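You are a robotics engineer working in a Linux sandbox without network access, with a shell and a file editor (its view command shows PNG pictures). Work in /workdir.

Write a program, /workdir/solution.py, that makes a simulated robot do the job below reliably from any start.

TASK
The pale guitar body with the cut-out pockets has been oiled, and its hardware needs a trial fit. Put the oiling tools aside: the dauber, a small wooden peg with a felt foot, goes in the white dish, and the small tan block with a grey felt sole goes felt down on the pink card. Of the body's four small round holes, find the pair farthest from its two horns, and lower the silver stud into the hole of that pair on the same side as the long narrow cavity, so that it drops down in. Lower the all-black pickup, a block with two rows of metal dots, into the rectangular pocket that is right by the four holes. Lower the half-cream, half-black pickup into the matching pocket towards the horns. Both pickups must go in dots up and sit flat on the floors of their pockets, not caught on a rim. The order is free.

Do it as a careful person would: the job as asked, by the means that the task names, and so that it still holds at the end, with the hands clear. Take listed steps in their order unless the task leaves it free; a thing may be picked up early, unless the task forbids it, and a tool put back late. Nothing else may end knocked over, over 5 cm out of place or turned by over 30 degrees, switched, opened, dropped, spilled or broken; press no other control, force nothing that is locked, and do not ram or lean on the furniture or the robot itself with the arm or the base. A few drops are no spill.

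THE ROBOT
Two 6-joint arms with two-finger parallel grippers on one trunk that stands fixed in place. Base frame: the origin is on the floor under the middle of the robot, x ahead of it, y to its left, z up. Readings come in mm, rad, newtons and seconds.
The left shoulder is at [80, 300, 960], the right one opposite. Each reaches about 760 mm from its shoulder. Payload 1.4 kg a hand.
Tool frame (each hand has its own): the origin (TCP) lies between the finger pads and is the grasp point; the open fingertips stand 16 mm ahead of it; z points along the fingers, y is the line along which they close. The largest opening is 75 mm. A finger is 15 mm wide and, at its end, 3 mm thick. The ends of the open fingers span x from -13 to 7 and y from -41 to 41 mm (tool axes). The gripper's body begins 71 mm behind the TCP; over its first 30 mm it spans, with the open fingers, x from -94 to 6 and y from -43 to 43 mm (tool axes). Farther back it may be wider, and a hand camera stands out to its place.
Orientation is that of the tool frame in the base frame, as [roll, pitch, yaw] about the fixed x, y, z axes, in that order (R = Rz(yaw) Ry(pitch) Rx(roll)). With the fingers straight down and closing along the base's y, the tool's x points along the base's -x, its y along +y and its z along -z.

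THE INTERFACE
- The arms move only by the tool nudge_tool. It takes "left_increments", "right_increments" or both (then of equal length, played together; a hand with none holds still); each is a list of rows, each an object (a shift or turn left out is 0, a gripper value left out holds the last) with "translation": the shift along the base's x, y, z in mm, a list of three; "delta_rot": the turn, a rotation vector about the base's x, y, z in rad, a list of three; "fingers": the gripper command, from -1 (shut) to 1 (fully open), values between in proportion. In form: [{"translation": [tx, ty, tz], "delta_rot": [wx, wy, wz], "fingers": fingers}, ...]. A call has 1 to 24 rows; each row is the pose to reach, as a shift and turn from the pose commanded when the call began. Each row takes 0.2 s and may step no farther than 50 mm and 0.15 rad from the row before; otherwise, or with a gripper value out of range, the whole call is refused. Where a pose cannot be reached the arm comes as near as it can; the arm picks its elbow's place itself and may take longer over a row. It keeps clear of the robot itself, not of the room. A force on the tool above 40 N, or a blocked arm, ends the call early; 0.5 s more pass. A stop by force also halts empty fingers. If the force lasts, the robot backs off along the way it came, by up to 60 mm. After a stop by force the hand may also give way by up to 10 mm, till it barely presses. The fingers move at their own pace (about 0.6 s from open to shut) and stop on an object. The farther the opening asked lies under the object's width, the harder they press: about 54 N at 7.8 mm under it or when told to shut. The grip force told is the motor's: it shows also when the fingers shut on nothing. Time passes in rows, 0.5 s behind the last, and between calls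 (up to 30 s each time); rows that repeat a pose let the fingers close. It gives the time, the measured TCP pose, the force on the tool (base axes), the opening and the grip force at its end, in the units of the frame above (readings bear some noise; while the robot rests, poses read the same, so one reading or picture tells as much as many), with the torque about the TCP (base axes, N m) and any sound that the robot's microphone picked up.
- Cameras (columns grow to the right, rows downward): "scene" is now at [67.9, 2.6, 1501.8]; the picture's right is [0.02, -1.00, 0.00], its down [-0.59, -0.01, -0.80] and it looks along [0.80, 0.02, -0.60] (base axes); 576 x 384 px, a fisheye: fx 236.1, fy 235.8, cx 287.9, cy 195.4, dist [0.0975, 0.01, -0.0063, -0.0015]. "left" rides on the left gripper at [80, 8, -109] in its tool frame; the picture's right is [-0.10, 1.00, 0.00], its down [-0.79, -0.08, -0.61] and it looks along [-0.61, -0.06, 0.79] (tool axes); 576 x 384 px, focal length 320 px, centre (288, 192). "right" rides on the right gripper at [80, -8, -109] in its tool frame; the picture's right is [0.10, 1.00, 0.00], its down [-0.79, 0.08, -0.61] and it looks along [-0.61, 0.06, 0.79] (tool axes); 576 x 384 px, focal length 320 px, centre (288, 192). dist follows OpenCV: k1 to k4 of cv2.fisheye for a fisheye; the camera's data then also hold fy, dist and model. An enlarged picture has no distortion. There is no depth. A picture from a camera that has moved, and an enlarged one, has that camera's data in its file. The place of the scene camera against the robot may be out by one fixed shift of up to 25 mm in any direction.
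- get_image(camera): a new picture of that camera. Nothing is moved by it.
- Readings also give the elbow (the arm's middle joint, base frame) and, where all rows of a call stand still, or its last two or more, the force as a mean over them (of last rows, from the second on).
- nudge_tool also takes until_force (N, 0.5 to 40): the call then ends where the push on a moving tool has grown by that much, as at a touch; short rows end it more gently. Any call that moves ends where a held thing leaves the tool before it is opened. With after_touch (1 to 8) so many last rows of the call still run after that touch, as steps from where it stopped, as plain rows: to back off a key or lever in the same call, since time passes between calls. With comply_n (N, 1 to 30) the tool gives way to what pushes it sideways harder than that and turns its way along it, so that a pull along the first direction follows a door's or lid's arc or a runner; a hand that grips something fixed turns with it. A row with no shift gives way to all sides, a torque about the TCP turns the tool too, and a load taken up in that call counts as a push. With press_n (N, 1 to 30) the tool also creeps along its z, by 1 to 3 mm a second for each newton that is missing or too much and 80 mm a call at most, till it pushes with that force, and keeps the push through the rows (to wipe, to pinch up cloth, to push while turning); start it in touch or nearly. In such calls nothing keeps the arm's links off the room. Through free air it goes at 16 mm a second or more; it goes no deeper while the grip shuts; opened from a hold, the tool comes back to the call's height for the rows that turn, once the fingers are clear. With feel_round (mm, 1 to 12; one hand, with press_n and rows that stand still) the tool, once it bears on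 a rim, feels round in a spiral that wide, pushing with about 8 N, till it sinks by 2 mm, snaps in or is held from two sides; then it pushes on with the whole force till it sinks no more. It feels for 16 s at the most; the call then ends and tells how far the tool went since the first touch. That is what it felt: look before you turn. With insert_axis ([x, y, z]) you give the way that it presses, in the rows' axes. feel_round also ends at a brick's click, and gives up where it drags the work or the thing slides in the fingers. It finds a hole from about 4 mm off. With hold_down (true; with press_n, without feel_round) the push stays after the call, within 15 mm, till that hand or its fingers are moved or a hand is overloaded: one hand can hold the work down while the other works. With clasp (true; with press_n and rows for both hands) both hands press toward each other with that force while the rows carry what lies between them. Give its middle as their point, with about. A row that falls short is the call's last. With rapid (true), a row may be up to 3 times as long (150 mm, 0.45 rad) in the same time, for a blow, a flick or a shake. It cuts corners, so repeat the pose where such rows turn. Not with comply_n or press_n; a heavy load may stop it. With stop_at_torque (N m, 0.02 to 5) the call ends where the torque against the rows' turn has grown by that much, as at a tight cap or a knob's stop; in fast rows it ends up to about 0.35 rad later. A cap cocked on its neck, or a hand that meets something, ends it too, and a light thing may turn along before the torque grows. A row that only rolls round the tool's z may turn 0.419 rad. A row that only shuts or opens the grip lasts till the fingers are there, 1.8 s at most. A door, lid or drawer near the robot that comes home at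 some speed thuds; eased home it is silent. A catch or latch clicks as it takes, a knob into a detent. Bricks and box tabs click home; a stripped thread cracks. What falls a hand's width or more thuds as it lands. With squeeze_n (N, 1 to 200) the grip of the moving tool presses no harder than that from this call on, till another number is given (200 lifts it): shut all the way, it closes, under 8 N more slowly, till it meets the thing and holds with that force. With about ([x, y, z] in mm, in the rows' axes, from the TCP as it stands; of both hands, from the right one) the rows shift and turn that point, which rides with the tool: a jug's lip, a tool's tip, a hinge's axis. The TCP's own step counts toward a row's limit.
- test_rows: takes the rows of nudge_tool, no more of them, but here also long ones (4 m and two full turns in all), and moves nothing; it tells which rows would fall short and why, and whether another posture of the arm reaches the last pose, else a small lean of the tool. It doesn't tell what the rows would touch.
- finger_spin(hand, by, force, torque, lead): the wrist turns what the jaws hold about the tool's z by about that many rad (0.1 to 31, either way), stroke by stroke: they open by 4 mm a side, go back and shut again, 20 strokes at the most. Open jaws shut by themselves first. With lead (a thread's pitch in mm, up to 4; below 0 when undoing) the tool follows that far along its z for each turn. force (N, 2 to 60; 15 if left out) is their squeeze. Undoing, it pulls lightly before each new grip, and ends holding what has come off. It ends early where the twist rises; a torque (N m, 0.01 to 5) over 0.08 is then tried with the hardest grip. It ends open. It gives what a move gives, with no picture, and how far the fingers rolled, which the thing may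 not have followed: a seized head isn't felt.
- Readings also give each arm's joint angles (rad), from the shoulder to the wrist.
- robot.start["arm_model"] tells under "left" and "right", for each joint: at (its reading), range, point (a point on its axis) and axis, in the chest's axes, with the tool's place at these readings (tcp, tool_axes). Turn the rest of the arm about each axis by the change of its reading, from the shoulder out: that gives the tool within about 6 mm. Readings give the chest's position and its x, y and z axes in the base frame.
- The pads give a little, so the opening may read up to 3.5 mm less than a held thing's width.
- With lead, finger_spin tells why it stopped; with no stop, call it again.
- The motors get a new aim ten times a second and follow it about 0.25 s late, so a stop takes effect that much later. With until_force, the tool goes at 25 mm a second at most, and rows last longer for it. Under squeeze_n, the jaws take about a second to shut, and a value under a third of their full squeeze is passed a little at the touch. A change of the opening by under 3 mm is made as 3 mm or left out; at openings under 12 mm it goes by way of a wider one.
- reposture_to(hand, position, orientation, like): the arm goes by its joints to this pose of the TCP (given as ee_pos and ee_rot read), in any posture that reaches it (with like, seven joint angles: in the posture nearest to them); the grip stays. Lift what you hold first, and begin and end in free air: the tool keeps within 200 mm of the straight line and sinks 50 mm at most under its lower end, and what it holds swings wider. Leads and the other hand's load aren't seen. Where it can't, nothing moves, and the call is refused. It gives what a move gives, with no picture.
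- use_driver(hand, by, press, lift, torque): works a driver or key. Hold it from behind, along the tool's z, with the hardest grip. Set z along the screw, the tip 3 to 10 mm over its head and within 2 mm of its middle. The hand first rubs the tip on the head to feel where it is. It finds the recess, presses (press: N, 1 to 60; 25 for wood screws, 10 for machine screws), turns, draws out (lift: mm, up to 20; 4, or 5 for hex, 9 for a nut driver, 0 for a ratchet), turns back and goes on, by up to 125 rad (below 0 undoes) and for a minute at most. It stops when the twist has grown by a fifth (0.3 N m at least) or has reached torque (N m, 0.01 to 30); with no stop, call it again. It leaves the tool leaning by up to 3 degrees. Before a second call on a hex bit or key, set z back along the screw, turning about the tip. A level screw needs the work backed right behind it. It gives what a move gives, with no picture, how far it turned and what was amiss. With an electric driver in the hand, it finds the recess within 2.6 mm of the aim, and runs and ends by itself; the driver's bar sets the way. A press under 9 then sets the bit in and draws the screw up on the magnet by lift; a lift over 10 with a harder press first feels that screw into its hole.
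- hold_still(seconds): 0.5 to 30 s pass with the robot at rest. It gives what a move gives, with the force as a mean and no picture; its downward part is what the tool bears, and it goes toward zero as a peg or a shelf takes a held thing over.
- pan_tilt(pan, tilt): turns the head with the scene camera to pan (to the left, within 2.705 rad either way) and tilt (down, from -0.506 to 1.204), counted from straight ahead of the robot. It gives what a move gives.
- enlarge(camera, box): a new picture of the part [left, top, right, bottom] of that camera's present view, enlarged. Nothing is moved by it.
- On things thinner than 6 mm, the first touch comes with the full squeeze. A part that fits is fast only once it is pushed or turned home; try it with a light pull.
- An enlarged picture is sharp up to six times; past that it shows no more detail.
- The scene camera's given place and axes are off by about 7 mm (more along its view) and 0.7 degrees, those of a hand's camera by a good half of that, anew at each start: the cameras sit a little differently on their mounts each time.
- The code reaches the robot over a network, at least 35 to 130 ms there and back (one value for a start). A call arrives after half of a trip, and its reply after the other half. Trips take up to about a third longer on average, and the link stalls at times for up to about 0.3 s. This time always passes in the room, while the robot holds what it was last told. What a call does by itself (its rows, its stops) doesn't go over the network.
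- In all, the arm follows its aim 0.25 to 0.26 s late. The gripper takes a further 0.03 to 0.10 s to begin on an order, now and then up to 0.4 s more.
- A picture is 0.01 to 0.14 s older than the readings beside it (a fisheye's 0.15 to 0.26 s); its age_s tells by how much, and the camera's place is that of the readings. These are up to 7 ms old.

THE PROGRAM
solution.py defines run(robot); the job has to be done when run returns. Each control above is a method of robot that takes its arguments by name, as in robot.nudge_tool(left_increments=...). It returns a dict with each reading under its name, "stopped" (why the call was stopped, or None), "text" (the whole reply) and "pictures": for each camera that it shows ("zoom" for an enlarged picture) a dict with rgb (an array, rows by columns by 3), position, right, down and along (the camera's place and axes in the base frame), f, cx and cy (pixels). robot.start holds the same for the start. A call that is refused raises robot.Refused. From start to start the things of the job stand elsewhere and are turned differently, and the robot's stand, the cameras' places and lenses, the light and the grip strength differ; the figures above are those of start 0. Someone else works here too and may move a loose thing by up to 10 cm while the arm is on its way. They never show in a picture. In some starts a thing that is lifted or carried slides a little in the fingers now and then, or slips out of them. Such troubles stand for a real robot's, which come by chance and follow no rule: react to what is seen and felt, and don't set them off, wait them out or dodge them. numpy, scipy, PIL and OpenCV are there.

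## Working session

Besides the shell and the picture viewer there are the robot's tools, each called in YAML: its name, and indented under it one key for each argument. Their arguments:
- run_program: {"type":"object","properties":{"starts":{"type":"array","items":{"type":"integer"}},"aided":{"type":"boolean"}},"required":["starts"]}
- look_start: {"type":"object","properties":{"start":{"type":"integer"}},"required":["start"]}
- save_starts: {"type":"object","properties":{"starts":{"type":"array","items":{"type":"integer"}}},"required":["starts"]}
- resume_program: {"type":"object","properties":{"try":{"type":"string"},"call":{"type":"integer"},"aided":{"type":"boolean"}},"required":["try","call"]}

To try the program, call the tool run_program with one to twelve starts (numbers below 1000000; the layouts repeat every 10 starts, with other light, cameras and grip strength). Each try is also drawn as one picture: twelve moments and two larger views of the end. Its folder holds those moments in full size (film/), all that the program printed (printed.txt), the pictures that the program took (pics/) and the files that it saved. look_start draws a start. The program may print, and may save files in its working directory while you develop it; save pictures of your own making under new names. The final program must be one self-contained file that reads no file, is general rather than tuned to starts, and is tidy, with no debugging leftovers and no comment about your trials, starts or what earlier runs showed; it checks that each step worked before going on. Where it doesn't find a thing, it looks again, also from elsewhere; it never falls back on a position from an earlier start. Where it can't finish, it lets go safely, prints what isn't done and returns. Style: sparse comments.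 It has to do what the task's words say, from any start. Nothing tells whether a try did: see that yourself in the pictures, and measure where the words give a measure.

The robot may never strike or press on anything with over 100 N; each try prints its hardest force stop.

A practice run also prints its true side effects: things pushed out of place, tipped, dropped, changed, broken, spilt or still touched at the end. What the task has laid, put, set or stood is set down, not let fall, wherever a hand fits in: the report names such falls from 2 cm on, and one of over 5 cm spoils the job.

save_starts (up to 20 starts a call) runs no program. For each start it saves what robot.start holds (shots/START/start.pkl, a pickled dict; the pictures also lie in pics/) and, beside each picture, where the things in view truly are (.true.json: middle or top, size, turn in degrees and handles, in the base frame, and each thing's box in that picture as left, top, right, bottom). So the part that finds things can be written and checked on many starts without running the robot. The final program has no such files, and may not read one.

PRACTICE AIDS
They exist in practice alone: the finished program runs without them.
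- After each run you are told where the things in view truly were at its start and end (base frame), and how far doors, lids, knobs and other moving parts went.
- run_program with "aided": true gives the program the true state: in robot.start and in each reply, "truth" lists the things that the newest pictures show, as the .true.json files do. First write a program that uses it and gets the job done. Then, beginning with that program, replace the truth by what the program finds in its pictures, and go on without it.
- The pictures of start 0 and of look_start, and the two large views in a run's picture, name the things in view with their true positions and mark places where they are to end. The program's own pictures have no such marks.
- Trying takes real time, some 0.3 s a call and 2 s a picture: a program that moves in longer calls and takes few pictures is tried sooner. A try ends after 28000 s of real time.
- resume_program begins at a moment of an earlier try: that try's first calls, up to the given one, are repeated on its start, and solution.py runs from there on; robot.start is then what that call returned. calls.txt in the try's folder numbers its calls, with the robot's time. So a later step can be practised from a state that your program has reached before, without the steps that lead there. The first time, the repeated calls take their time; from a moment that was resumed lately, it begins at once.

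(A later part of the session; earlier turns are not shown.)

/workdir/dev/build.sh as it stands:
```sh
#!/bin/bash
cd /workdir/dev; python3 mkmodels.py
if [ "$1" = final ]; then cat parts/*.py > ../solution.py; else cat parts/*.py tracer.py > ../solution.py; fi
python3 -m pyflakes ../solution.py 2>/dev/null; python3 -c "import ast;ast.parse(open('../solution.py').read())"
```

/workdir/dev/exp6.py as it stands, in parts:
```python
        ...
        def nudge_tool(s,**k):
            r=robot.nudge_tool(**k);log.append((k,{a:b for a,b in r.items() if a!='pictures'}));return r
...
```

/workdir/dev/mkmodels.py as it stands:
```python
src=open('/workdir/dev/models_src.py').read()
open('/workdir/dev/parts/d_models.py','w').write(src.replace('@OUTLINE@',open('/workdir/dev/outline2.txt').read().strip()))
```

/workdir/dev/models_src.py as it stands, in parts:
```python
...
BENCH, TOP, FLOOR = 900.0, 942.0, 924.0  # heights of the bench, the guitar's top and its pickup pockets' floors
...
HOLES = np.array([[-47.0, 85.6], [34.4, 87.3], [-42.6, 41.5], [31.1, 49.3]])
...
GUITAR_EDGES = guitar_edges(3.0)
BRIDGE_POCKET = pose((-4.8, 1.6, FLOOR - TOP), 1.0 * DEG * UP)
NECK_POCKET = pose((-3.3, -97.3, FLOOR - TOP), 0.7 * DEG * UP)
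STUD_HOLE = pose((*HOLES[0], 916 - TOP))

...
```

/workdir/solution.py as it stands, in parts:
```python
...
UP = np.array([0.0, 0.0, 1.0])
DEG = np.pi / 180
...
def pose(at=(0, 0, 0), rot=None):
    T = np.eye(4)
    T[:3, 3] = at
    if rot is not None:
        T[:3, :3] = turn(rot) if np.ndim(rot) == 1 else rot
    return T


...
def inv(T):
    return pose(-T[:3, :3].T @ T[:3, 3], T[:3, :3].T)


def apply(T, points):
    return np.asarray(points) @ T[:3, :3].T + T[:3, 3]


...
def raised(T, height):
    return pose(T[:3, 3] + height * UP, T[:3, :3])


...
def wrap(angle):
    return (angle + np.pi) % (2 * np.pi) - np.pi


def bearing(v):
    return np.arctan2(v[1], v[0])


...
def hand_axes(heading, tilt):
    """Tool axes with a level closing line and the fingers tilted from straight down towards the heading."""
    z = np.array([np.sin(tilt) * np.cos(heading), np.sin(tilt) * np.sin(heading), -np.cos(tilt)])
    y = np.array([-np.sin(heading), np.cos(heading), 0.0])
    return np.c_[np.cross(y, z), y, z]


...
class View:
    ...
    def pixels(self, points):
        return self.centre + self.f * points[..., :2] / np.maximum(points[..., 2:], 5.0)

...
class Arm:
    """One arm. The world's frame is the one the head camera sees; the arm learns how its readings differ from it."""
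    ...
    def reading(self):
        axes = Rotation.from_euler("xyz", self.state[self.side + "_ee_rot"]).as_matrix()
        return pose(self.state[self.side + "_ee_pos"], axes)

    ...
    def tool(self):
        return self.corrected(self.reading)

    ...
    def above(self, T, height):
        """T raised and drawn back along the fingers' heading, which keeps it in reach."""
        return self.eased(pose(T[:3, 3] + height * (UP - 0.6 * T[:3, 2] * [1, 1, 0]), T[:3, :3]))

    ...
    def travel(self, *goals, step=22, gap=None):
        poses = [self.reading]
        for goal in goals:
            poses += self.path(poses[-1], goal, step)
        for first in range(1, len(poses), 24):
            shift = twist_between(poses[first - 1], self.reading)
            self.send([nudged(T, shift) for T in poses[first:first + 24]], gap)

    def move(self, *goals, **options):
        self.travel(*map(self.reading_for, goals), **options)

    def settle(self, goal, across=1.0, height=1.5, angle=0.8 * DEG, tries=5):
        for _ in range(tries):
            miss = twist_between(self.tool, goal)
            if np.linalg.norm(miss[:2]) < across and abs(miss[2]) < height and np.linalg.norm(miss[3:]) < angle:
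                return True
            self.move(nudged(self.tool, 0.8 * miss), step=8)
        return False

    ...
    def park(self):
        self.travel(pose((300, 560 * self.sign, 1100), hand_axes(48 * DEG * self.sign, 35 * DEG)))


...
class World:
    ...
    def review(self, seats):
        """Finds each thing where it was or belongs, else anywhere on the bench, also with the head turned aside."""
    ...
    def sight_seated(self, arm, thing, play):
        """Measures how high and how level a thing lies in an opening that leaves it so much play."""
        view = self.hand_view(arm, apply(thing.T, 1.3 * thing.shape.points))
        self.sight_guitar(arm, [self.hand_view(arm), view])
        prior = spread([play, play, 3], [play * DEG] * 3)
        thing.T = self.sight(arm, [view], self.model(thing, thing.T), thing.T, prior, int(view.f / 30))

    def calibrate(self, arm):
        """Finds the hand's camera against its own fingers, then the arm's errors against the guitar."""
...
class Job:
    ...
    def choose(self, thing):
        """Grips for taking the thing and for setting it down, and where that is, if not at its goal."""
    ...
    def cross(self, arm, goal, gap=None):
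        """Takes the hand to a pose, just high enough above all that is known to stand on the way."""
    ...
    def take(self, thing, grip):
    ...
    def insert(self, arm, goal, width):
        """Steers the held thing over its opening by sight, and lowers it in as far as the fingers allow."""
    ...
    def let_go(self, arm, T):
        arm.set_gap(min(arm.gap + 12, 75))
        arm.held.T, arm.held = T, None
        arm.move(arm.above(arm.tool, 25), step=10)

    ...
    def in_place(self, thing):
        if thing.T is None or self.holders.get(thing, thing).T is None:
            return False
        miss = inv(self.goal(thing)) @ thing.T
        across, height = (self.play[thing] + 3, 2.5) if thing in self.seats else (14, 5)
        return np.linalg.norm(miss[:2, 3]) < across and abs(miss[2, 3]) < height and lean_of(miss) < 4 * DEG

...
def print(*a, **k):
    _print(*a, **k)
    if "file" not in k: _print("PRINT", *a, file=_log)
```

View /workdir/m.png

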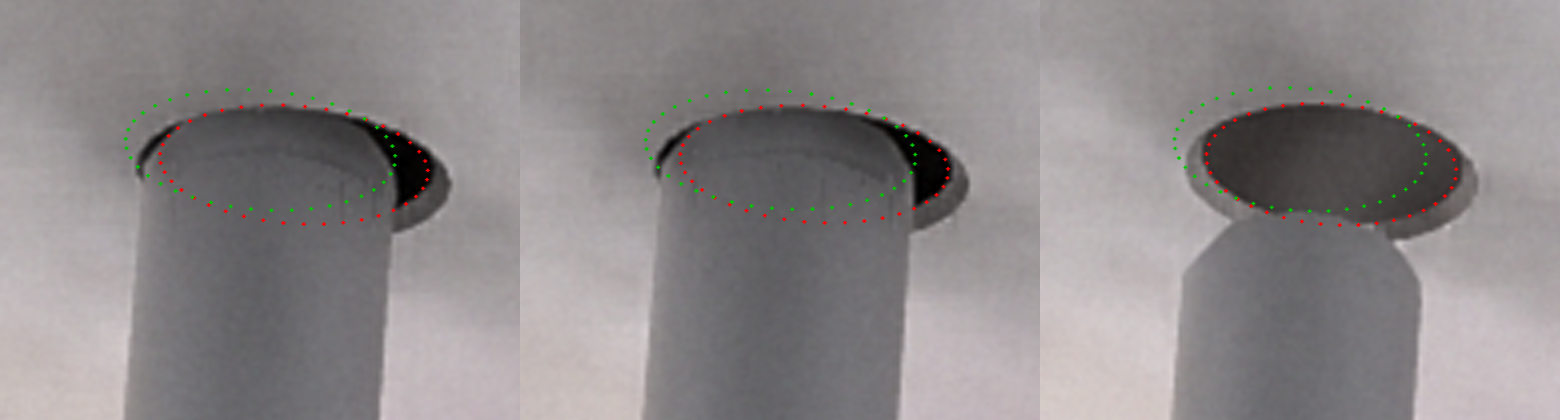

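```bash
cd /workdir/dev; python3 - <<'E'
def sub(path, a, b):
    s=open(path).read(); assert a in s,(path,a); open(path,'w').write(s.replace(a,b,1))
m='models_src.py'
sub(m,'pose((*HOLES[0], 916 - TOP))','pose((-47.0, 84.0, 916 - TOP))')
sub(m,'(-4.8, 1.6, FLOOR - TOP), 1.0 * DEG','(-5.4, 1.3, FLOOR - TOP), 0.5 * DEG')
sub(m,'(-3.3, -97.3, FLOOR - TOP), 0.7 * DEG','(-4.2, -97.2, FLOOR - TOP), 0.4 * DEG')
E
cat > exp7.py <<'E'
def run(robot):
    job=Job(robot);world=job.world
    for arm in job.arms:
        arm.travel(pose(arm.reading[:3, 3] + [-15, 0, 110], arm.reading[:3, :3]));arm.park()
    thing=job.stud
    for _ in range(3):
        world.review(job.seats)
        pick,place,spot=job.choose(thing);arm=pick.arm
        if not arm.calibrated: world.calibrate(arm)
        try: job.take(thing,pick);break
        except Failed: arm.move(arm.above(arm.tool,60));arm.park()
    goal=job.goal(thing);goal=goal@pose(rot=wrap(bearing((place.tool @ arm.hold)[:, 0]) - bearing(goal[:, 0]))*UP)
    mouth=raised(goal,26)
    job.cross(arm,arm.above(mouth@inv(arm.hold),18))
    for k in range(5):
        t=arm.state['time_s']
        try: job.insert(arm,goal,13);ok=True
        except Failed as e: ok=str(e)
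        print(k,ok,'%.0f s'%(arm.state['time_s']-t))
        if k==4: break
        arm.settle(raised(arm.tool,TOP+10-(arm.tool@arm.hold)[2,3]),6,3,5*DEG)
        arm.move(arm.above(mouth@inv(arm.hold),35));arm.move(arm.above(mouth@inv(arm.hold),18))
    job.let_go(arm,goal);world.sight_seated(arm,thing,.35);print(job.in_place(thing))
    arm.move(arm.above(arm.tool,50));arm.park();world.review(job.seats);print(job.in_place(thing))
E
./build.sh; cat exp7.py >> ../solution.py
```

```text
(no output)
```

run_program:
  starts: [21,23]

```text
start 21: the program ran to its end; ended at 485 s after 708 calls; force stops 0; side effects: none; picture: runs/023_start21/film.png
truly, at the start (base frame, mm): lower tailpiece hole top [522.0, 28.0, 916.0], turned -15.0 degrees; felt oil dauber middle [564.0, -163.0, 943.0], turned -90.0 degrees; felt waxing block middle [530.0, 140.0, 958.0], turned -90.0 degrees; build card middle [460.0, 447.0, 901.0], turned 138.0 degrees; black pickup middle [567.0, 328.0, 910.0], turned -121.0 degrees; bridge pickup pocket top [563.0, -55.0, 924.0], turned -90.0 degrees; cream striped pickup middle [460.0, -270.0, 910.0], turned -90.0 degrees; neck pickup pocket top [564.0, -153.0, 924.0], turned -90.0 degrees; tool drawer middle [600.0, 370.0, 740.0], slid to 0.0 (shut 0.0, open 360.0); hardware drawer middle [600.0, -410.0, 740.0], slid to 0.0 (shut 0.0, open 360.0); guitar body middle [569.0, -56.0, 921.0], turned -90.0 degrees; drilled stud holder middle [705.0, -400.0, 911.0], turned -108.0 degrees; clamp drawer middle [600.0, -20.0, 740.0], slid to 0.0 (shut 0.0, open 360.0)
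truly, at the end (base frame, mm): bridge stud middle [534.0, 38.0, 947.0], turned -46.0 degrees; lower tailpiece hole top [522.0, 28.0, 916.0], turned -15.0 degrees; felt oil dauber middle [564.0, -163.0, 943.0], turned -90.0 degrees; white oil dish middle [501.0, -419.0, 918.0], turned 48.0 degrees; felt waxing block middle [530.0, 140.0, 958.0], turned -90.0 degrees; build card middle [460.0, 447.0, 901.0], turned 138.0 degrees; black pickup middle [567.0, 328.0, 910.0], turned -121.0 degrees; bridge pickup pocket top [563.0, -55.0, 924.0], turned -90.0 degrees; cream striped pickup middle [460.0, -270.0, 910.0], turned -90.0 degrees; neck pickup pocket top [564.0, -153.0, 924.0], turned -90.0 degrees
truly, parts that move: tool drawer slides from 0 (shut) to 360 (open) mm: 0 at the start, 0 to 0 on the way, 0 at the end; hardware drawer slides from 0 (shut) to 360 (open) mm: 0 at the start, 0 to 0 on the way, 0 at the end; clamp drawer slides from 0 (shut) to 360 (open) mm: 0 at the start, 0 to 0 on the way, 0 at the end
0 the stud does not go into its place 90 s
1 the stud does not go into its place 69 s
2 the stud does not go into its place 62 s
3 the stud does not go into its place 80 s
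4 the stud does not go into its place 86 s
False
False

start 23: the program ran to its end; ended at 556 s after 758 calls; force stops 0; side effects: none; picture: runs/023_start23/film.png
truly, at the start (base frame, mm): bridge stud middle [600.0, -200.0, 918.0], turned -90.0 degrees; lower tailpiece hole top [572.0, 78.0, 916.0], turned -15.0 degrees; felt oil dauber middle [614.0, -113.0, 943.0], turned -90.0 degrees; white oil dish middle [636.0, -332.0, 918.0], turned 49.0 degrees; felt waxing block middle [580.0, 190.0, 958.0], turned -90.0 degrees; build card middle [488.0, 367.0, 901.0], turned -72.0 degrees; bridge pickup pocket top [613.0, -5.0, 924.0], turned -90.0 degrees; cream striped pickup middle [510.0, -220.0, 910.0], turned -90.0 degrees; neck pickup pocket top [614.0, -103.0, 924.0], turned -90.0 degrees; hardware drawer middle [650.0, -360.0, 740.0], slid to 0.0 (shut 0.0, open 360.0); tool drawer middle [650.0, 420.0, 740.0], slid to 0.0 (shut 0.0, open 360.0); guitar body middle [619.0, -6.0, 921.0], turned -90.0 degrees; drilled stud holder middle [755.0, -350.0, 911.0], turned -108.0 degrees; clamp drawer middle [650.0, 30.0, 740.0], slid to 0.0 (shut 0.0, open 360.0)
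truly, at the end (base frame, mm): bridge stud middle [569.0, 79.0, 959.0], turned -69.0 degrees; lower tailpiece hole top [572.0, 78.0, 916.0], turned -15.0 degrees; felt oil dauber middle [614.0, -113.0, 943.0], turned -90.0 degrees; white oil dish middle [636.0, -332.0, 918.0], turned 49.0 degrees; felt waxing block middle [580.0, 190.0, 958.0], turned -90.0 degrees; build card middle [488.0, 367.0, 901.0], turned -72.0 degrees; black pickup middle [597.0, 404.0, 910.0], turned 96.0 degrees; bridge pickup pocket top [613.0, -5.0, 924.0], turned -90.0 degrees; cream striped pickup middle [510.0, -220.0, 910.0], turned -90.0 degrees; neck pickup pocket top [614.0, -103.0, 924.0], turned -90.0 degrees
truly, parts that move: hardware drawer slides from 0 (shut) to 360 (open) mm: 0 at the start, 0 to 0 on the way, 0 at the end; tool drawer slides from 0 (shut) to 360 (open) mm: 0 at the start, 0 to 0 on the way, 0 at the end; clamp drawer slides from 0 (shut) to 360 (open) mm: 0 at the start, 0 to 0 on the way, 0 at the end
0 the stud does not go into its place 77 s
1 the stud does not go into its place 81 s
2 the stud does not go into its place 93 s
3 the stud does not go into its place 95 s
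4 the stud does not go into its place 97 s
False
the stud is not to be seen
False
```

```bash
cd /workdir; for r in 21 23; do echo == $r; grep -E "LOOK|PRINT|seated" runs/023_start$r/trace.txt | sed -E 's/LOOK stud along //; s/across //; s/over //; s/ rot.*//' | tr '\n' '|' | sed 's/PRINT/\nPRINT/g'; echo; done
```

```text
== 21
-9.13 -3.58 13.60|-1.88 -1.99 11.44|-0.96 -0.75 5.73|0.33 -0.68 3.78|0.08 0.06 3.54|1.06 0.56 -0.30|1.71 0.92 -0.71|0.83 1.36 8.04|-1.37 1.18 0.11|-0.92 0.09 3.07|0.93 -0.11 0.19|1.35 0.47 -0.33|3.25 0.12 9.49|2.15 -0.34 6.62|3.26 0.09 0.54|0.85 0.45 0.09|1.72 0.36 -0.67|1.54 0.34 -0.75|0.09 1.05 7.25|1.05 0.16 7.30|1.33 0.23 0.91|-1.84 -0.45 0.29|-0.50 -0.40 6.25|0.92 -0.50 3.36|2.27 -0.67 0.37|2.08 -0.30 0.38|-0.36 0.58 1.69|-3.21 0.48 2.08|-0.39 0.29 7.61|0.27 -0.25 3.88|3.84 -0.87 0.47|9.05 -1.16 0.32|10.04 -1.36 8.87|-1.27 0.46 1.17|-3.96 0.15 0.49|-4.36 -0.22 4.78|-1.27 -0.57 5.03|-1.92 -0.11 0.83|-4.30 -0.23 0.64|-3.01 -0.05 5.26|-4.21 0.26 0.65|-1.84 -0.21 3.39|-1.33 0.13 3.62|-1.24 -0.11 2.68|-2.77 0.11 2.17|
PRINT 0 the stud does not go into its place 90 s|-8.21 1.74 20.51|-1.99 -0.16 14.66|0.14 0.03 9.81|0.36 0.04 2.23|1.75 0.15 0.14|1.39 0.88 -0.57|1.45 0.34 6.26|-0.74 -0.38 0.60|-1.21 -0.05 2.15|0.52 0.10 0.36|0.69 0.03 0.43|-1.05 -0.42 5.38|0.75 -0.32 3.07|1.64 -0.45 2.64|7.18 -0.60 0.03|10.01 -0.53 0.62|9.37 -0.34 4.32|0.80 -0.16 0.67|-0.88 1.00 2.13|-1.96 0.36 2.82|-0.72 0.43 2.22|0.37 -0.41 3.35|1.48 -0.41 -0.20|2.66 0.52 -0.70|2.20 -0.25 7.26|-0.94 -0.00 0.38|-2.90 0.21 0.57|-1.70 0.01 0.39|-0.33 -0.25 0.49|-1.68 0.16 7.92|0.75 0.39 3.97|1.19 0.06 3.95|1.37 -0.05 1.31|2.42 -0.10 0.89|5.41 -0.40 0.78|10.24 -0.64 0.38|
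PRINT 1 the stud does not go into its place 69 s|-8.16 0.71 19.88|-1.14 0.64 12.73|-1.04 0.94 7.75|-0.31 0.52 4.43|1.28 0.25 -0.58|2.67 0.45 -0.71|2.31 0.20 9.21|2.00 -0.11 -0.66|-1.34 -0.35 1.06|1.83 -0.38 -1.03|2.77 -0.31 -0.82|1.34 -0.82 5.53|0.51 -0.19 -0.56|1.06 -0.40 1.81|2.38 0.00 -1.15|3.39 0.42 -1.15|2.57 0.58 7.96|0.09 0.22 -0.54|1.59 0.88 -0.71|3.02 1.04 -0.70|1.12 0.43 7.68|-2.38 -0.91 1.40|-2.61 -0.41 2.61|-0.81 -0.37 -0.70|1.14 -0.40 -0.88|-0.23 -0.85 5.60|3.28 -1.05 4.57|2.25 -0.87 -0.53|2.48 -0.07 -0.55|4.79 0.29 -1.62|4.58 0.32 -1.94|
PRINT 2 the stud does not go into its place 62 s|-8.17 1.16 20.20|-1.94 0.27 14.12|-0.18 -0.28 7.82|-0.44 -0.25 2.77|2.60 0.02 -0.81|4.74 0.43 -2.27|3.28 -0.05 9.14|0.76 0.69 -0.81|-0.81 0.46 1.13|-1.17 0.17 7.21|-2.15 -0.07 3.03|-1.31 0.01 3.74|0.95 -0.26 -0.78|2.59 -0.26 -0.58|0.58 -0.48 6.46|1.79 -0.27 5.47|1.74 -0.40 5.44|1.25 -0.27 2.63|3.69 0.05 -1.04|4.44 -0.07 -1.08|4.32 0.03 10.55|2.01 -0.40 7.40|0.07 -0.17 -0.46|0.85 0.15 -0.71|2.93 0.16 -1.10|1.53 0.04 8.64|-1.63 0.20 3.54|-1.59 -0.45 0.31|-3.54 -0.47 1.53|-3.93 -0.12 1.30|-4.06 -0.01 2.17|-2.19 -0.21 3.15|0.60 -0.52 -0.60|3.03 -0.10 -0.94|4.08 -0.58 6.83|1.15 0.21 0.98|0.40 0.11 2.05|2.63 -0.04 3.85|4.22 0.51 -2.06|4.63 0.64 -2.27|
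PRINT 3 the stud does not go into its place 80 s|-8.47 0.60 21.23|-1.88 0.16 13.09|-0.67 0.84 5.64|0.07 0.45 5.03|-0.08 -0.23 4.07|2.46 0.02 -0.79|4.95 0.49 -1.81|4.88 0.13 6.23|-0.18 -0.05 -0.74|-2.52 -0.03 1.81|-2.44 -0.00 2.92|-2.50 -0.16 3.21|-2.41 -0.33 3.27|-1.15 -0.22 4.60|3.02 -0.55 -0.83|4.78 -0.39 -1.07|5.84 -1.13 5.48|0.60 -1.07 3.20|1.00 -0.30 3.51|4.83 0.69 -2.04|4.82 0.60 -1.95|3.25 0.11 7.16|-0.55 0.05 -0.40|0.72 0.02 -0.50|2.06 0.77 -1.07|1.08 -0.17 7.03|-1.48 -0.23 6.14|-3.30 -0.26 1.34|-4.40 -0.43 1.78|-3.89 -0.33 1.13|-2.12 -0.68 2.70|-1.87 0.49 3.44|-2.13 0.60 0.66|-3.02 0.72 3.94|-3.42 -0.26 5.47|-1.17 -0.34 4.36|-1.38 -1.56 0.07|-4.28 0.69 -0.41|-3.13 0.64 7.03|-2.70 0.81 2.31|-2.41 0.13 3.37|-0.72 0.06 -0.54|1.91 0.66 -1.03|-0.05 0.53 5.76|4.17 -0.49 4.50|
PRINT 4 the stud does not go into its place 86 s|seated stud #409 share 0.96 hits 312 moved(cam) [-0.1  0.8 -0.2] [-0.  0. -0.] False|
PRINT False|
PRINT False|
== 23
-10.43 2.04 11.18|-3.56 -1.02 7.93|-0.20 -1.33 4.04|1.22 -1.36 -0.04|-0.61 -1.03 0.17|-0.82 0.29 3.64|-0.54 1.44 5.75|0.85 0.27 3.93|0.29 -0.19 0.81|1.85 -0.23 -0.40|2.36 -0.11 -0.66|0.86 0.15 7.25|0.20 -0.08 5.73|-0.83 -0.18 0.05|-0.11 0.06 -0.10|2.55 -0.19 -0.33|0.07 0.59 5.33|1.92 -0.01 6.19|-0.17 0.24 3.20|1.34 -0.18 2.60|3.18 -0.38 0.09|6.88 -0.79 0.41|4.62 -0.79 4.84|0.59 -1.07 0.07|0.18 0.09 4.40|3.01 0.32 -0.77|2.96 0.41 -0.61|-0.60 0.66 5.86|-1.71 1.17 0.38|-2.37 0.27 0.13|-1.60 0.24 -0.19|-0.87 -0.02 0.30|0.04 0.19 7.24|0.90 -0.12 7.83|2.36 -0.44 3.14|4.74 -1.16 0.32|6.68 -1.99 0.30|
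PRINT 0 the stud does not go into its place 77 s|-12.96 3.39 16.16|-2.05 1.12 12.86|0.22 0.52 4.94|1.42 -0.05 0.05|1.61 0.01 -0.35|0.42 -0.30 7.37|-1.66 -0.32 0.35|-0.05 -0.24 0.17|2.33 0.07 -1.00|-0.25 0.64 8.66|0.01 0.06 5.14|2.50 0.15 3.93|0.76 -0.01 -0.08|1.78 0.08 -0.44|2.08 0.16 -0.52|1.67 0.10 10.32|0.01 -0.07 3.15|2.39 0.03 -0.45|2.60 0.12 -0.71|1.40 0.14 6.69|-3.19 -1.69 0.11|-2.43 -0.60 7.01|-2.02 0.05 4.17|2.82 0.09 -0.49|2.70 0.21 -0.52|-0.79 1.76 5.15|0.67 1.36 3.89|0.98 0.36 2.88|3.95 -0.04 3.72|3.58 -1.03 3.13|2.83 -0.67 0.92|1.33 -0.38 1.68|2.02 -0.48 4.28|2.84 0.04 4.95|5.95 0.13 0.19|9.24 0.07 0.17|
PRINT 1 the stud does not go into its place 81 s|-9.95 0.56 22.64|-3.85 -1.00 15.52|3.04 -1.97 12.16|-0.22 -1.47 0.32|-1.54 0.56 1.39|0.48 0.61 6.96|0.94 0.42 4.28|1.31 0.49 1.66|0.73 1.19 0.32|-1.24 -0.06 3.34|-2.04 0.16 2.28|-1.04 0.09 3.67|-0.69 0.14 4.43|1.32 0.11 5.16|1.95 -0.28 2.34|0.64 -0.14 0.18|-1.22 -0.15 1.69|-0.67 -0.18 2.94|0.17 -0.14 6.28|1.01 -0.55 4.76|-0.38 -0.03 1.66|2.43 0.04 -0.47|2.46 0.18 -0.38|0.04 0.60 7.05|-0.30 0.43 3.74|-0.83 0.90 -0.07|-1.93 0.67 0.55|-2.56 -0.62 1.81|-1.20 -0.63 8.57|-1.81 -0.29 0.38|-1.05 -0.57 0.08|2.05 -0.63 -0.29|1.93 0.48 8.76|0.80 0.08 -0.11|2.50 0.08 -0.46|1.80 -0.19 -0.48|1.02 -0.08 7.33|0.16 -1.76 6.39|0.73 -0.76 3.79|-0.83 1.02 -0.04|-0.29 1.05 3.99|-0.24 -0.09 3.84|2.50 0.08 -0.52|2.70 0.11 -0.40|0.82 -0.46 6.28|
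PRINT 2 the stud does not go into its place 93 s|-9.32 0.20 19.62|-3.82 -0.03 10.72|2.77 -0.23 11.93|2.15 0.11 -0.27|-1.69 0.28 0.12|-1.38 0.34 1.50|0.34 -0.25 8.19|0.23 0.28 4.28|2.48 -0.13 -0.28|2.56 0.24 -0.53|1.42 1.07 9.39|-0.20 0.65 7.67|-0.74 0.31 3.51|-1.95 0.26 0.45|-2.96 0.24 1.63|-1.47 -0.85 1.18|-0.62 -0.38 1.31|-1.78 -0.19 5.77|-1.60 0.10 0.45|-1.44 0.07 0.35|2.33 0.31 -0.71|1.15 0.73 6.43|0.40 0.99 1.04|1.27 -0.98 2.41|0.79 -0.99 2.54|0.80 -0.63 2.33|0.88 -0.38 2.98|2.06 -0.31 2.22|4.49 -0.57 0.13|3.83 0.07 4.56|2.49 -0.02 0.08|0.53 0.12 -0.22|-0.10 -0.31 0.22|0.36 -0.17 -0.11|1.00 -0.68 9.65|-1.26 0.33 6.11|-3.02 0.21 0.52|-1.65 0.22 -0.07|-0.61 -0.02 -0.17|-3.29 -0.01 6.33|3.31 -0.61 8.11|3.10 -0.58 3.30|2.00 -0.00 1.95|5.46 -0.15 -0.20|6.33 0.03 -0.22|
PRINT 3 the stud does not go into its place 95 s|-11.87 0.78 18.32|-2.63 0.11 11.70|0.01 -0.05 5.65|0.06 -0.43 4.86|1.77 -0.18 -0.28|1.71 0.08 -0.17|0.11 0.06 6.41|0.82 0.17 6.28|-2.47 0.12 0.26|-2.25 0.92 2.28|-1.48 0.44 4.97|2.05 -0.01 -0.42|2.48 0.03 -0.60|0.18 -0.23 9.45|0.56 -1.20 4.10|1.32 -1.05 1.18|1.74 -0.75 2.02|0.24 0.39 0.88|0.84 0.62 3.03|1.17 0.09 4.08|2.50 -0.46 -0.18|2.06 -0.37 0.17|2.91 0.27 6.60|2.55 0.16 -0.64|-0.78 0.18 1.78|-2.02 -0.16 6.33|0.53 -0.15 6.22|0.77 -0.30 0.13|0.39 0.22 1.66|1.86 0.13 -0.63|3.00 0.15 -0.89|1.44 -0.22 9.64|-1.84 -1.28 4.87|-1.10 -0.81 4.32|-1.40 -0.46 1.43|-3.37 0.24 0.15|-2.89 0.39 2.91|-3.36 0.51 -0.19|2.60 0.13 -0.46|2.07 0.47 8.56|-0.98 2.50 5.69|1.27 1.73 1.54|2.77 -1.17 1.82|4.47 -1.50 5.29|3.94 -0.54 0.04|
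PRINT 4 the stud does not go into its place 97 s|seated stud #431 share 0.92 hits 420 moved(cam) [0.4 0.1 0.1] [-0.   0.1  0. ] False|
PRINT False|
PRINT the stud is not to be seen|
PRINT False|
```

```bash
cd /workdir; grep -B4 "LOOK stud along 1.71 across 0.92" runs/023_start21/trace.txt | cut -c1-170; grep -n -E "nudge|enlarge" runs/023_start21/calls.txt | sed -n '28,60p' | cut -c1-110
```

```text
LOOK stud along 1.06 across 0.56 over -0.30 rot [ 0.3 -0.5  0.1] elev 23 slide [ 0.2 -0.2 -0.6  0.1  0.7 -0.1]
    send r 4 t 58.1 miss [0.5 1.  4.1] gap 11.5 F [6.4, 4.8, 6.7] room 0.71 [-51.5  82.5  36.6] head 34.6 tilt 44.3 roll 0.0  
  held #26 share 0.97 hits 166 moved(cam) [-0.  -0.3 -1.9] [0.8 0.1 0.2] [-46.5  86.   -0.7] yaw 28.7 lean 1.2 pad in thing [ 0.5  0.3 33.4] 
  guitar True #27 share 0.91 hits 307 moved(cam) [ 0.3 -0.2 -0.1] [0.  0.  0.1] tool [-51.3  82.4  36.6] head 34.6 tilt 44.3 roll -0.0
LOOK stud along 1.71 across 0.92 over -0.71 rot [ 0.9 -0.8 -0. ] elev 23 slide [ 1.1 -0.3 -1.  -0.1  0.8  0. ]
32:32 46.1 s nudge_tool
33:33 47.5 s nudge_tool
35:35 47.6 s enlarge
36:36 49.3 s nudge_tool
38:38 49.4 s enlarge
39:39 51.0 s nudge_tool
41:41 51.1 s enlarge
42:42 52.8 s nudge_tool
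44:44 52.9 s enlarge
45:45 54.5 s nudge_tool
47:47 54.6 s enlarge
48:48 56.3 s nudge_tool
50:50 56.4 s enlarge
51:51 58.1 s nudge_tool
53:53 58.3 s enlarge
54:54 60.2 s nudge_tool
55:55 61.6 s nudge_tool
56:56 62.9 s nudge_tool
58:58 63.1 s enlarge
59:59 64.8 s nudge_tool
61:61 64.9 s enlarge
62:62 66.5 s nudge_tool
64:64 66.7 s enlarge
65:65 68.3 s nudge_tool
67:67 68.5 s enlarge
68:68 70.2 s nudge_tool
70:70 70.3 s enlarge
71:71 72.0 s nudge_tool
72:72 73.3 s nudge_tool
73:73 74.7 s nudge_tool
75:75 74.8 s enlarge
76:76 76.5 s nudge_tool
78:78 76.6 s enlarge
```

```bash
cd /workdir/dev; cat > exp8.py <<'E'
def run(robot):
    s=robot.start
    class R: pass
    st=dict(s);st['pictures']={k:robot.get_image(camera=k)['pictures'][k] for k in ('left','right')}
    robot.start.update(st)
    L,Rr=Arm(robot,'left'),Arm(robot,'right')
    tip=Rr.reading[:3,3]+[4,3,-36]
    h=-55*DEG;d=np.array([np.cos(h),np.sin(h),0])
    goal=pose(tip-75*d+45*UP,hand_axes(h,42*DEG))
    L.travel(raised(goal,50),goal)
    ims=[]
    def shot(tag):
        row=[]
        for arm,half in ((L,32),(Rr,40)):
            eye=arm.reading@arm.told_mount
            u=arm.lens.pixels(apply(inv(eye),tip+10*UP))
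            if arm is L: half=48
            p=robot.enlarge(camera=arm.side,box=[int(v) for v in np.r_[u-half,u+half]])['pictures']['zoom']
            row.append(cv2.resize(p['rgb'][::-1,::-1,::-1],(384,384)))
        im=np.vstack(row);cv2.putText(im,tag,(5,20),0,.6,(0,0,255),2);ims.append(im)
    out=np.array([np.cos(35*DEG),np.sin(35*DEG),0])
    p0=Rr.reading[:3,3]
    def go(v):
        Rr.state=robot.nudge_tool(right_increments=[{'translation':(np.array(v)*k/3).tolist()} for k in (1,2,3)])
        d=Rr.reading[:3,3]-p0;print(np.round(v,1),'along %.2f across %.2f z %.2f'%(d@out,d@np.cross(UP,out),d[2]),Rr.state['right_contact_force'])
    shot('start')
    for k in range(10):
        go(-0.8*out)
        if k%2: shot('back %.1f'%(0.8*(k+1)))
    cv2.imwrite('obs.png',np.hstack(ims))
E
./build.sh; cat exp8.py >> ../solution.py
```

```text
(no output)
```

resume_program:
  try: "023_start21"
  call: 51

```text
start 21: the program ran to its end; ended at 78 s after 26 calls; force stops 0; side effects: stud is still touched; picture: runs/024_start21/film.png
truly, at the start (base frame, mm): lower tailpiece hole top [522.0, 28.0, 916.0], turned -15.0 degrees; felt oil dauber middle [564.0, -163.0, 943.0], turned -90.0 degrees; felt waxing block middle [530.0, 140.0, 958.0], turned -90.0 degrees; build card middle [460.0, 447.0, 901.0], turned 138.0 degrees; black pickup middle [567.0, 328.0, 910.0], turned -121.0 degrees; bridge pickup pocket top [563.0, -55.0, 924.0], turned -90.0 degrees; cream striped pickup middle [460.0, -270.0, 910.0], turned -90.0 degrees; neck pickup pocket top [564.0, -153.0, 924.0], turned -90.0 degrees; tool drawer middle [600.0, 370.0, 740.0], slid to 0.0 (shut 0.0, open 360.0); hardware drawer middle [600.0, -410.0, 740.0], slid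 to 0.0 (shut 0.0, open 360.0); guitar body middle [569.0, -56.0, 921.0], turned -90.0 degrees; drilled stud holder middle [705.0, -400.0, 911.0], turned -108.0 degrees; clamp drawer middle [600.0, -20.0, 740.0], slid to 0.0 (shut 0.0, open 360.0)
truly, at the end (base frame, mm): bridge stud middle [522.0, 28.0, 959.0], turned -62.0 degrees; lower tailpiece hole top [522.0, 28.0, 916.0], turned -15.0 degrees; felt waxing block middle [530.0, 140.0, 958.0], turned -90.0 degrees; build card middle [460.0, 447.0, 901.0], turned 138.0 degrees; black pickup middle [567.0, 328.0, 910.0], turned -121.0 degrees; bridge pickup pocket top [563.0, -55.0, 924.0], turned -90.0 degrees; cream striped pickup middle [460.0, -270.0, 910.0], turned -90.0 degrees; guitar body middle [569.0, -56.0, 921.0], turned -90.0 degrees; clamp drawer middle [600.0, -20.0, 740.0], slid to 0.0 (shut 0.0, open 360.0); wax tin lid middle [792.0, -92.0, 920.0], turned -62.0 degrees; black pickup bobbin middle [880.0, 130.0, 906.0], turned -55.0 degrees; rough heel block middle [887.0, -72.0, 917.0], turned 70.0 degrees; tool drawer middle [600.0, 370.0, 740.0], slid to 0.0 (shut 0.0, open 360.0); rough maple caul middle [867.0, -180.0, 911.0], turned 115.0 degrees; winder switch middle [924.0, -12.0, 930.0], turned to -14.0 degrees (shut -14.0, open 14.0); sanding block middle [808.0, -267.0, 915.0], turned -10.0 degrees
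truly, parts that move: tool drawer slides from 0 (shut) to 360 (open) mm: 0 at the start, 0 to 0 on the way, 0 at the end; hardware drawer slides from 0 (shut) to 360 (open) mm: 0 at the start, 0 to 0 on the way, 0 at the end; clamp drawer slides from 0 (shut) to 360 (open) mm: 0 at the start, 0 to 0 on the way, 0 at the end; winder switch turns from -14 (shut) to 14 (open) degrees: -14 at the start, -14 to -14 on the way, -14 at the end
[-0.7 -0.5 -0. ] along -0.23 across -0.33 z -0.20 [3.9, 2.2, 4.7]
[-0.7 -0.5 -0. ] along -0.23 across -0.33 z -0.30 [4.1, 2.2, 4.1]
[-0.7 -0.5 -0. ] along -0.34 across -0.13 z -0.20 [3.0, 2.0, 4.4]
[-0.7 -0.5 -0. ] along -0.45 across -0.29 z -0.20 [3.2, 2.4, 4.3]
[-0.7 -0.5 -0. ] along -0.56 across -0.10 z -0.20 [4.0, 2.2, 4.8]
[-0.7 -0.5 -0. ] along -0.73 across -0.34 z -0.10 [4.7, 2.5, 4.1]
[-0.7 -0.5 -0. ] along -0.73 across -0.34 z -0.10 [3.6, 2.4, 4.6]
[-0.7 -0.5 -0. ] along -0.84 across -0.15 z -0.10 [4.5, 3.6, 3.6]
[-0.7 -0.5 -0. ] along -1.03 across -0.25 z -0.10 [4.8, 2.1, 3.3]
[-0.7 -0.5 -0. ] along -1.31 across -0.30 z 0.00 [4.7, 3.3, 3.8]
```

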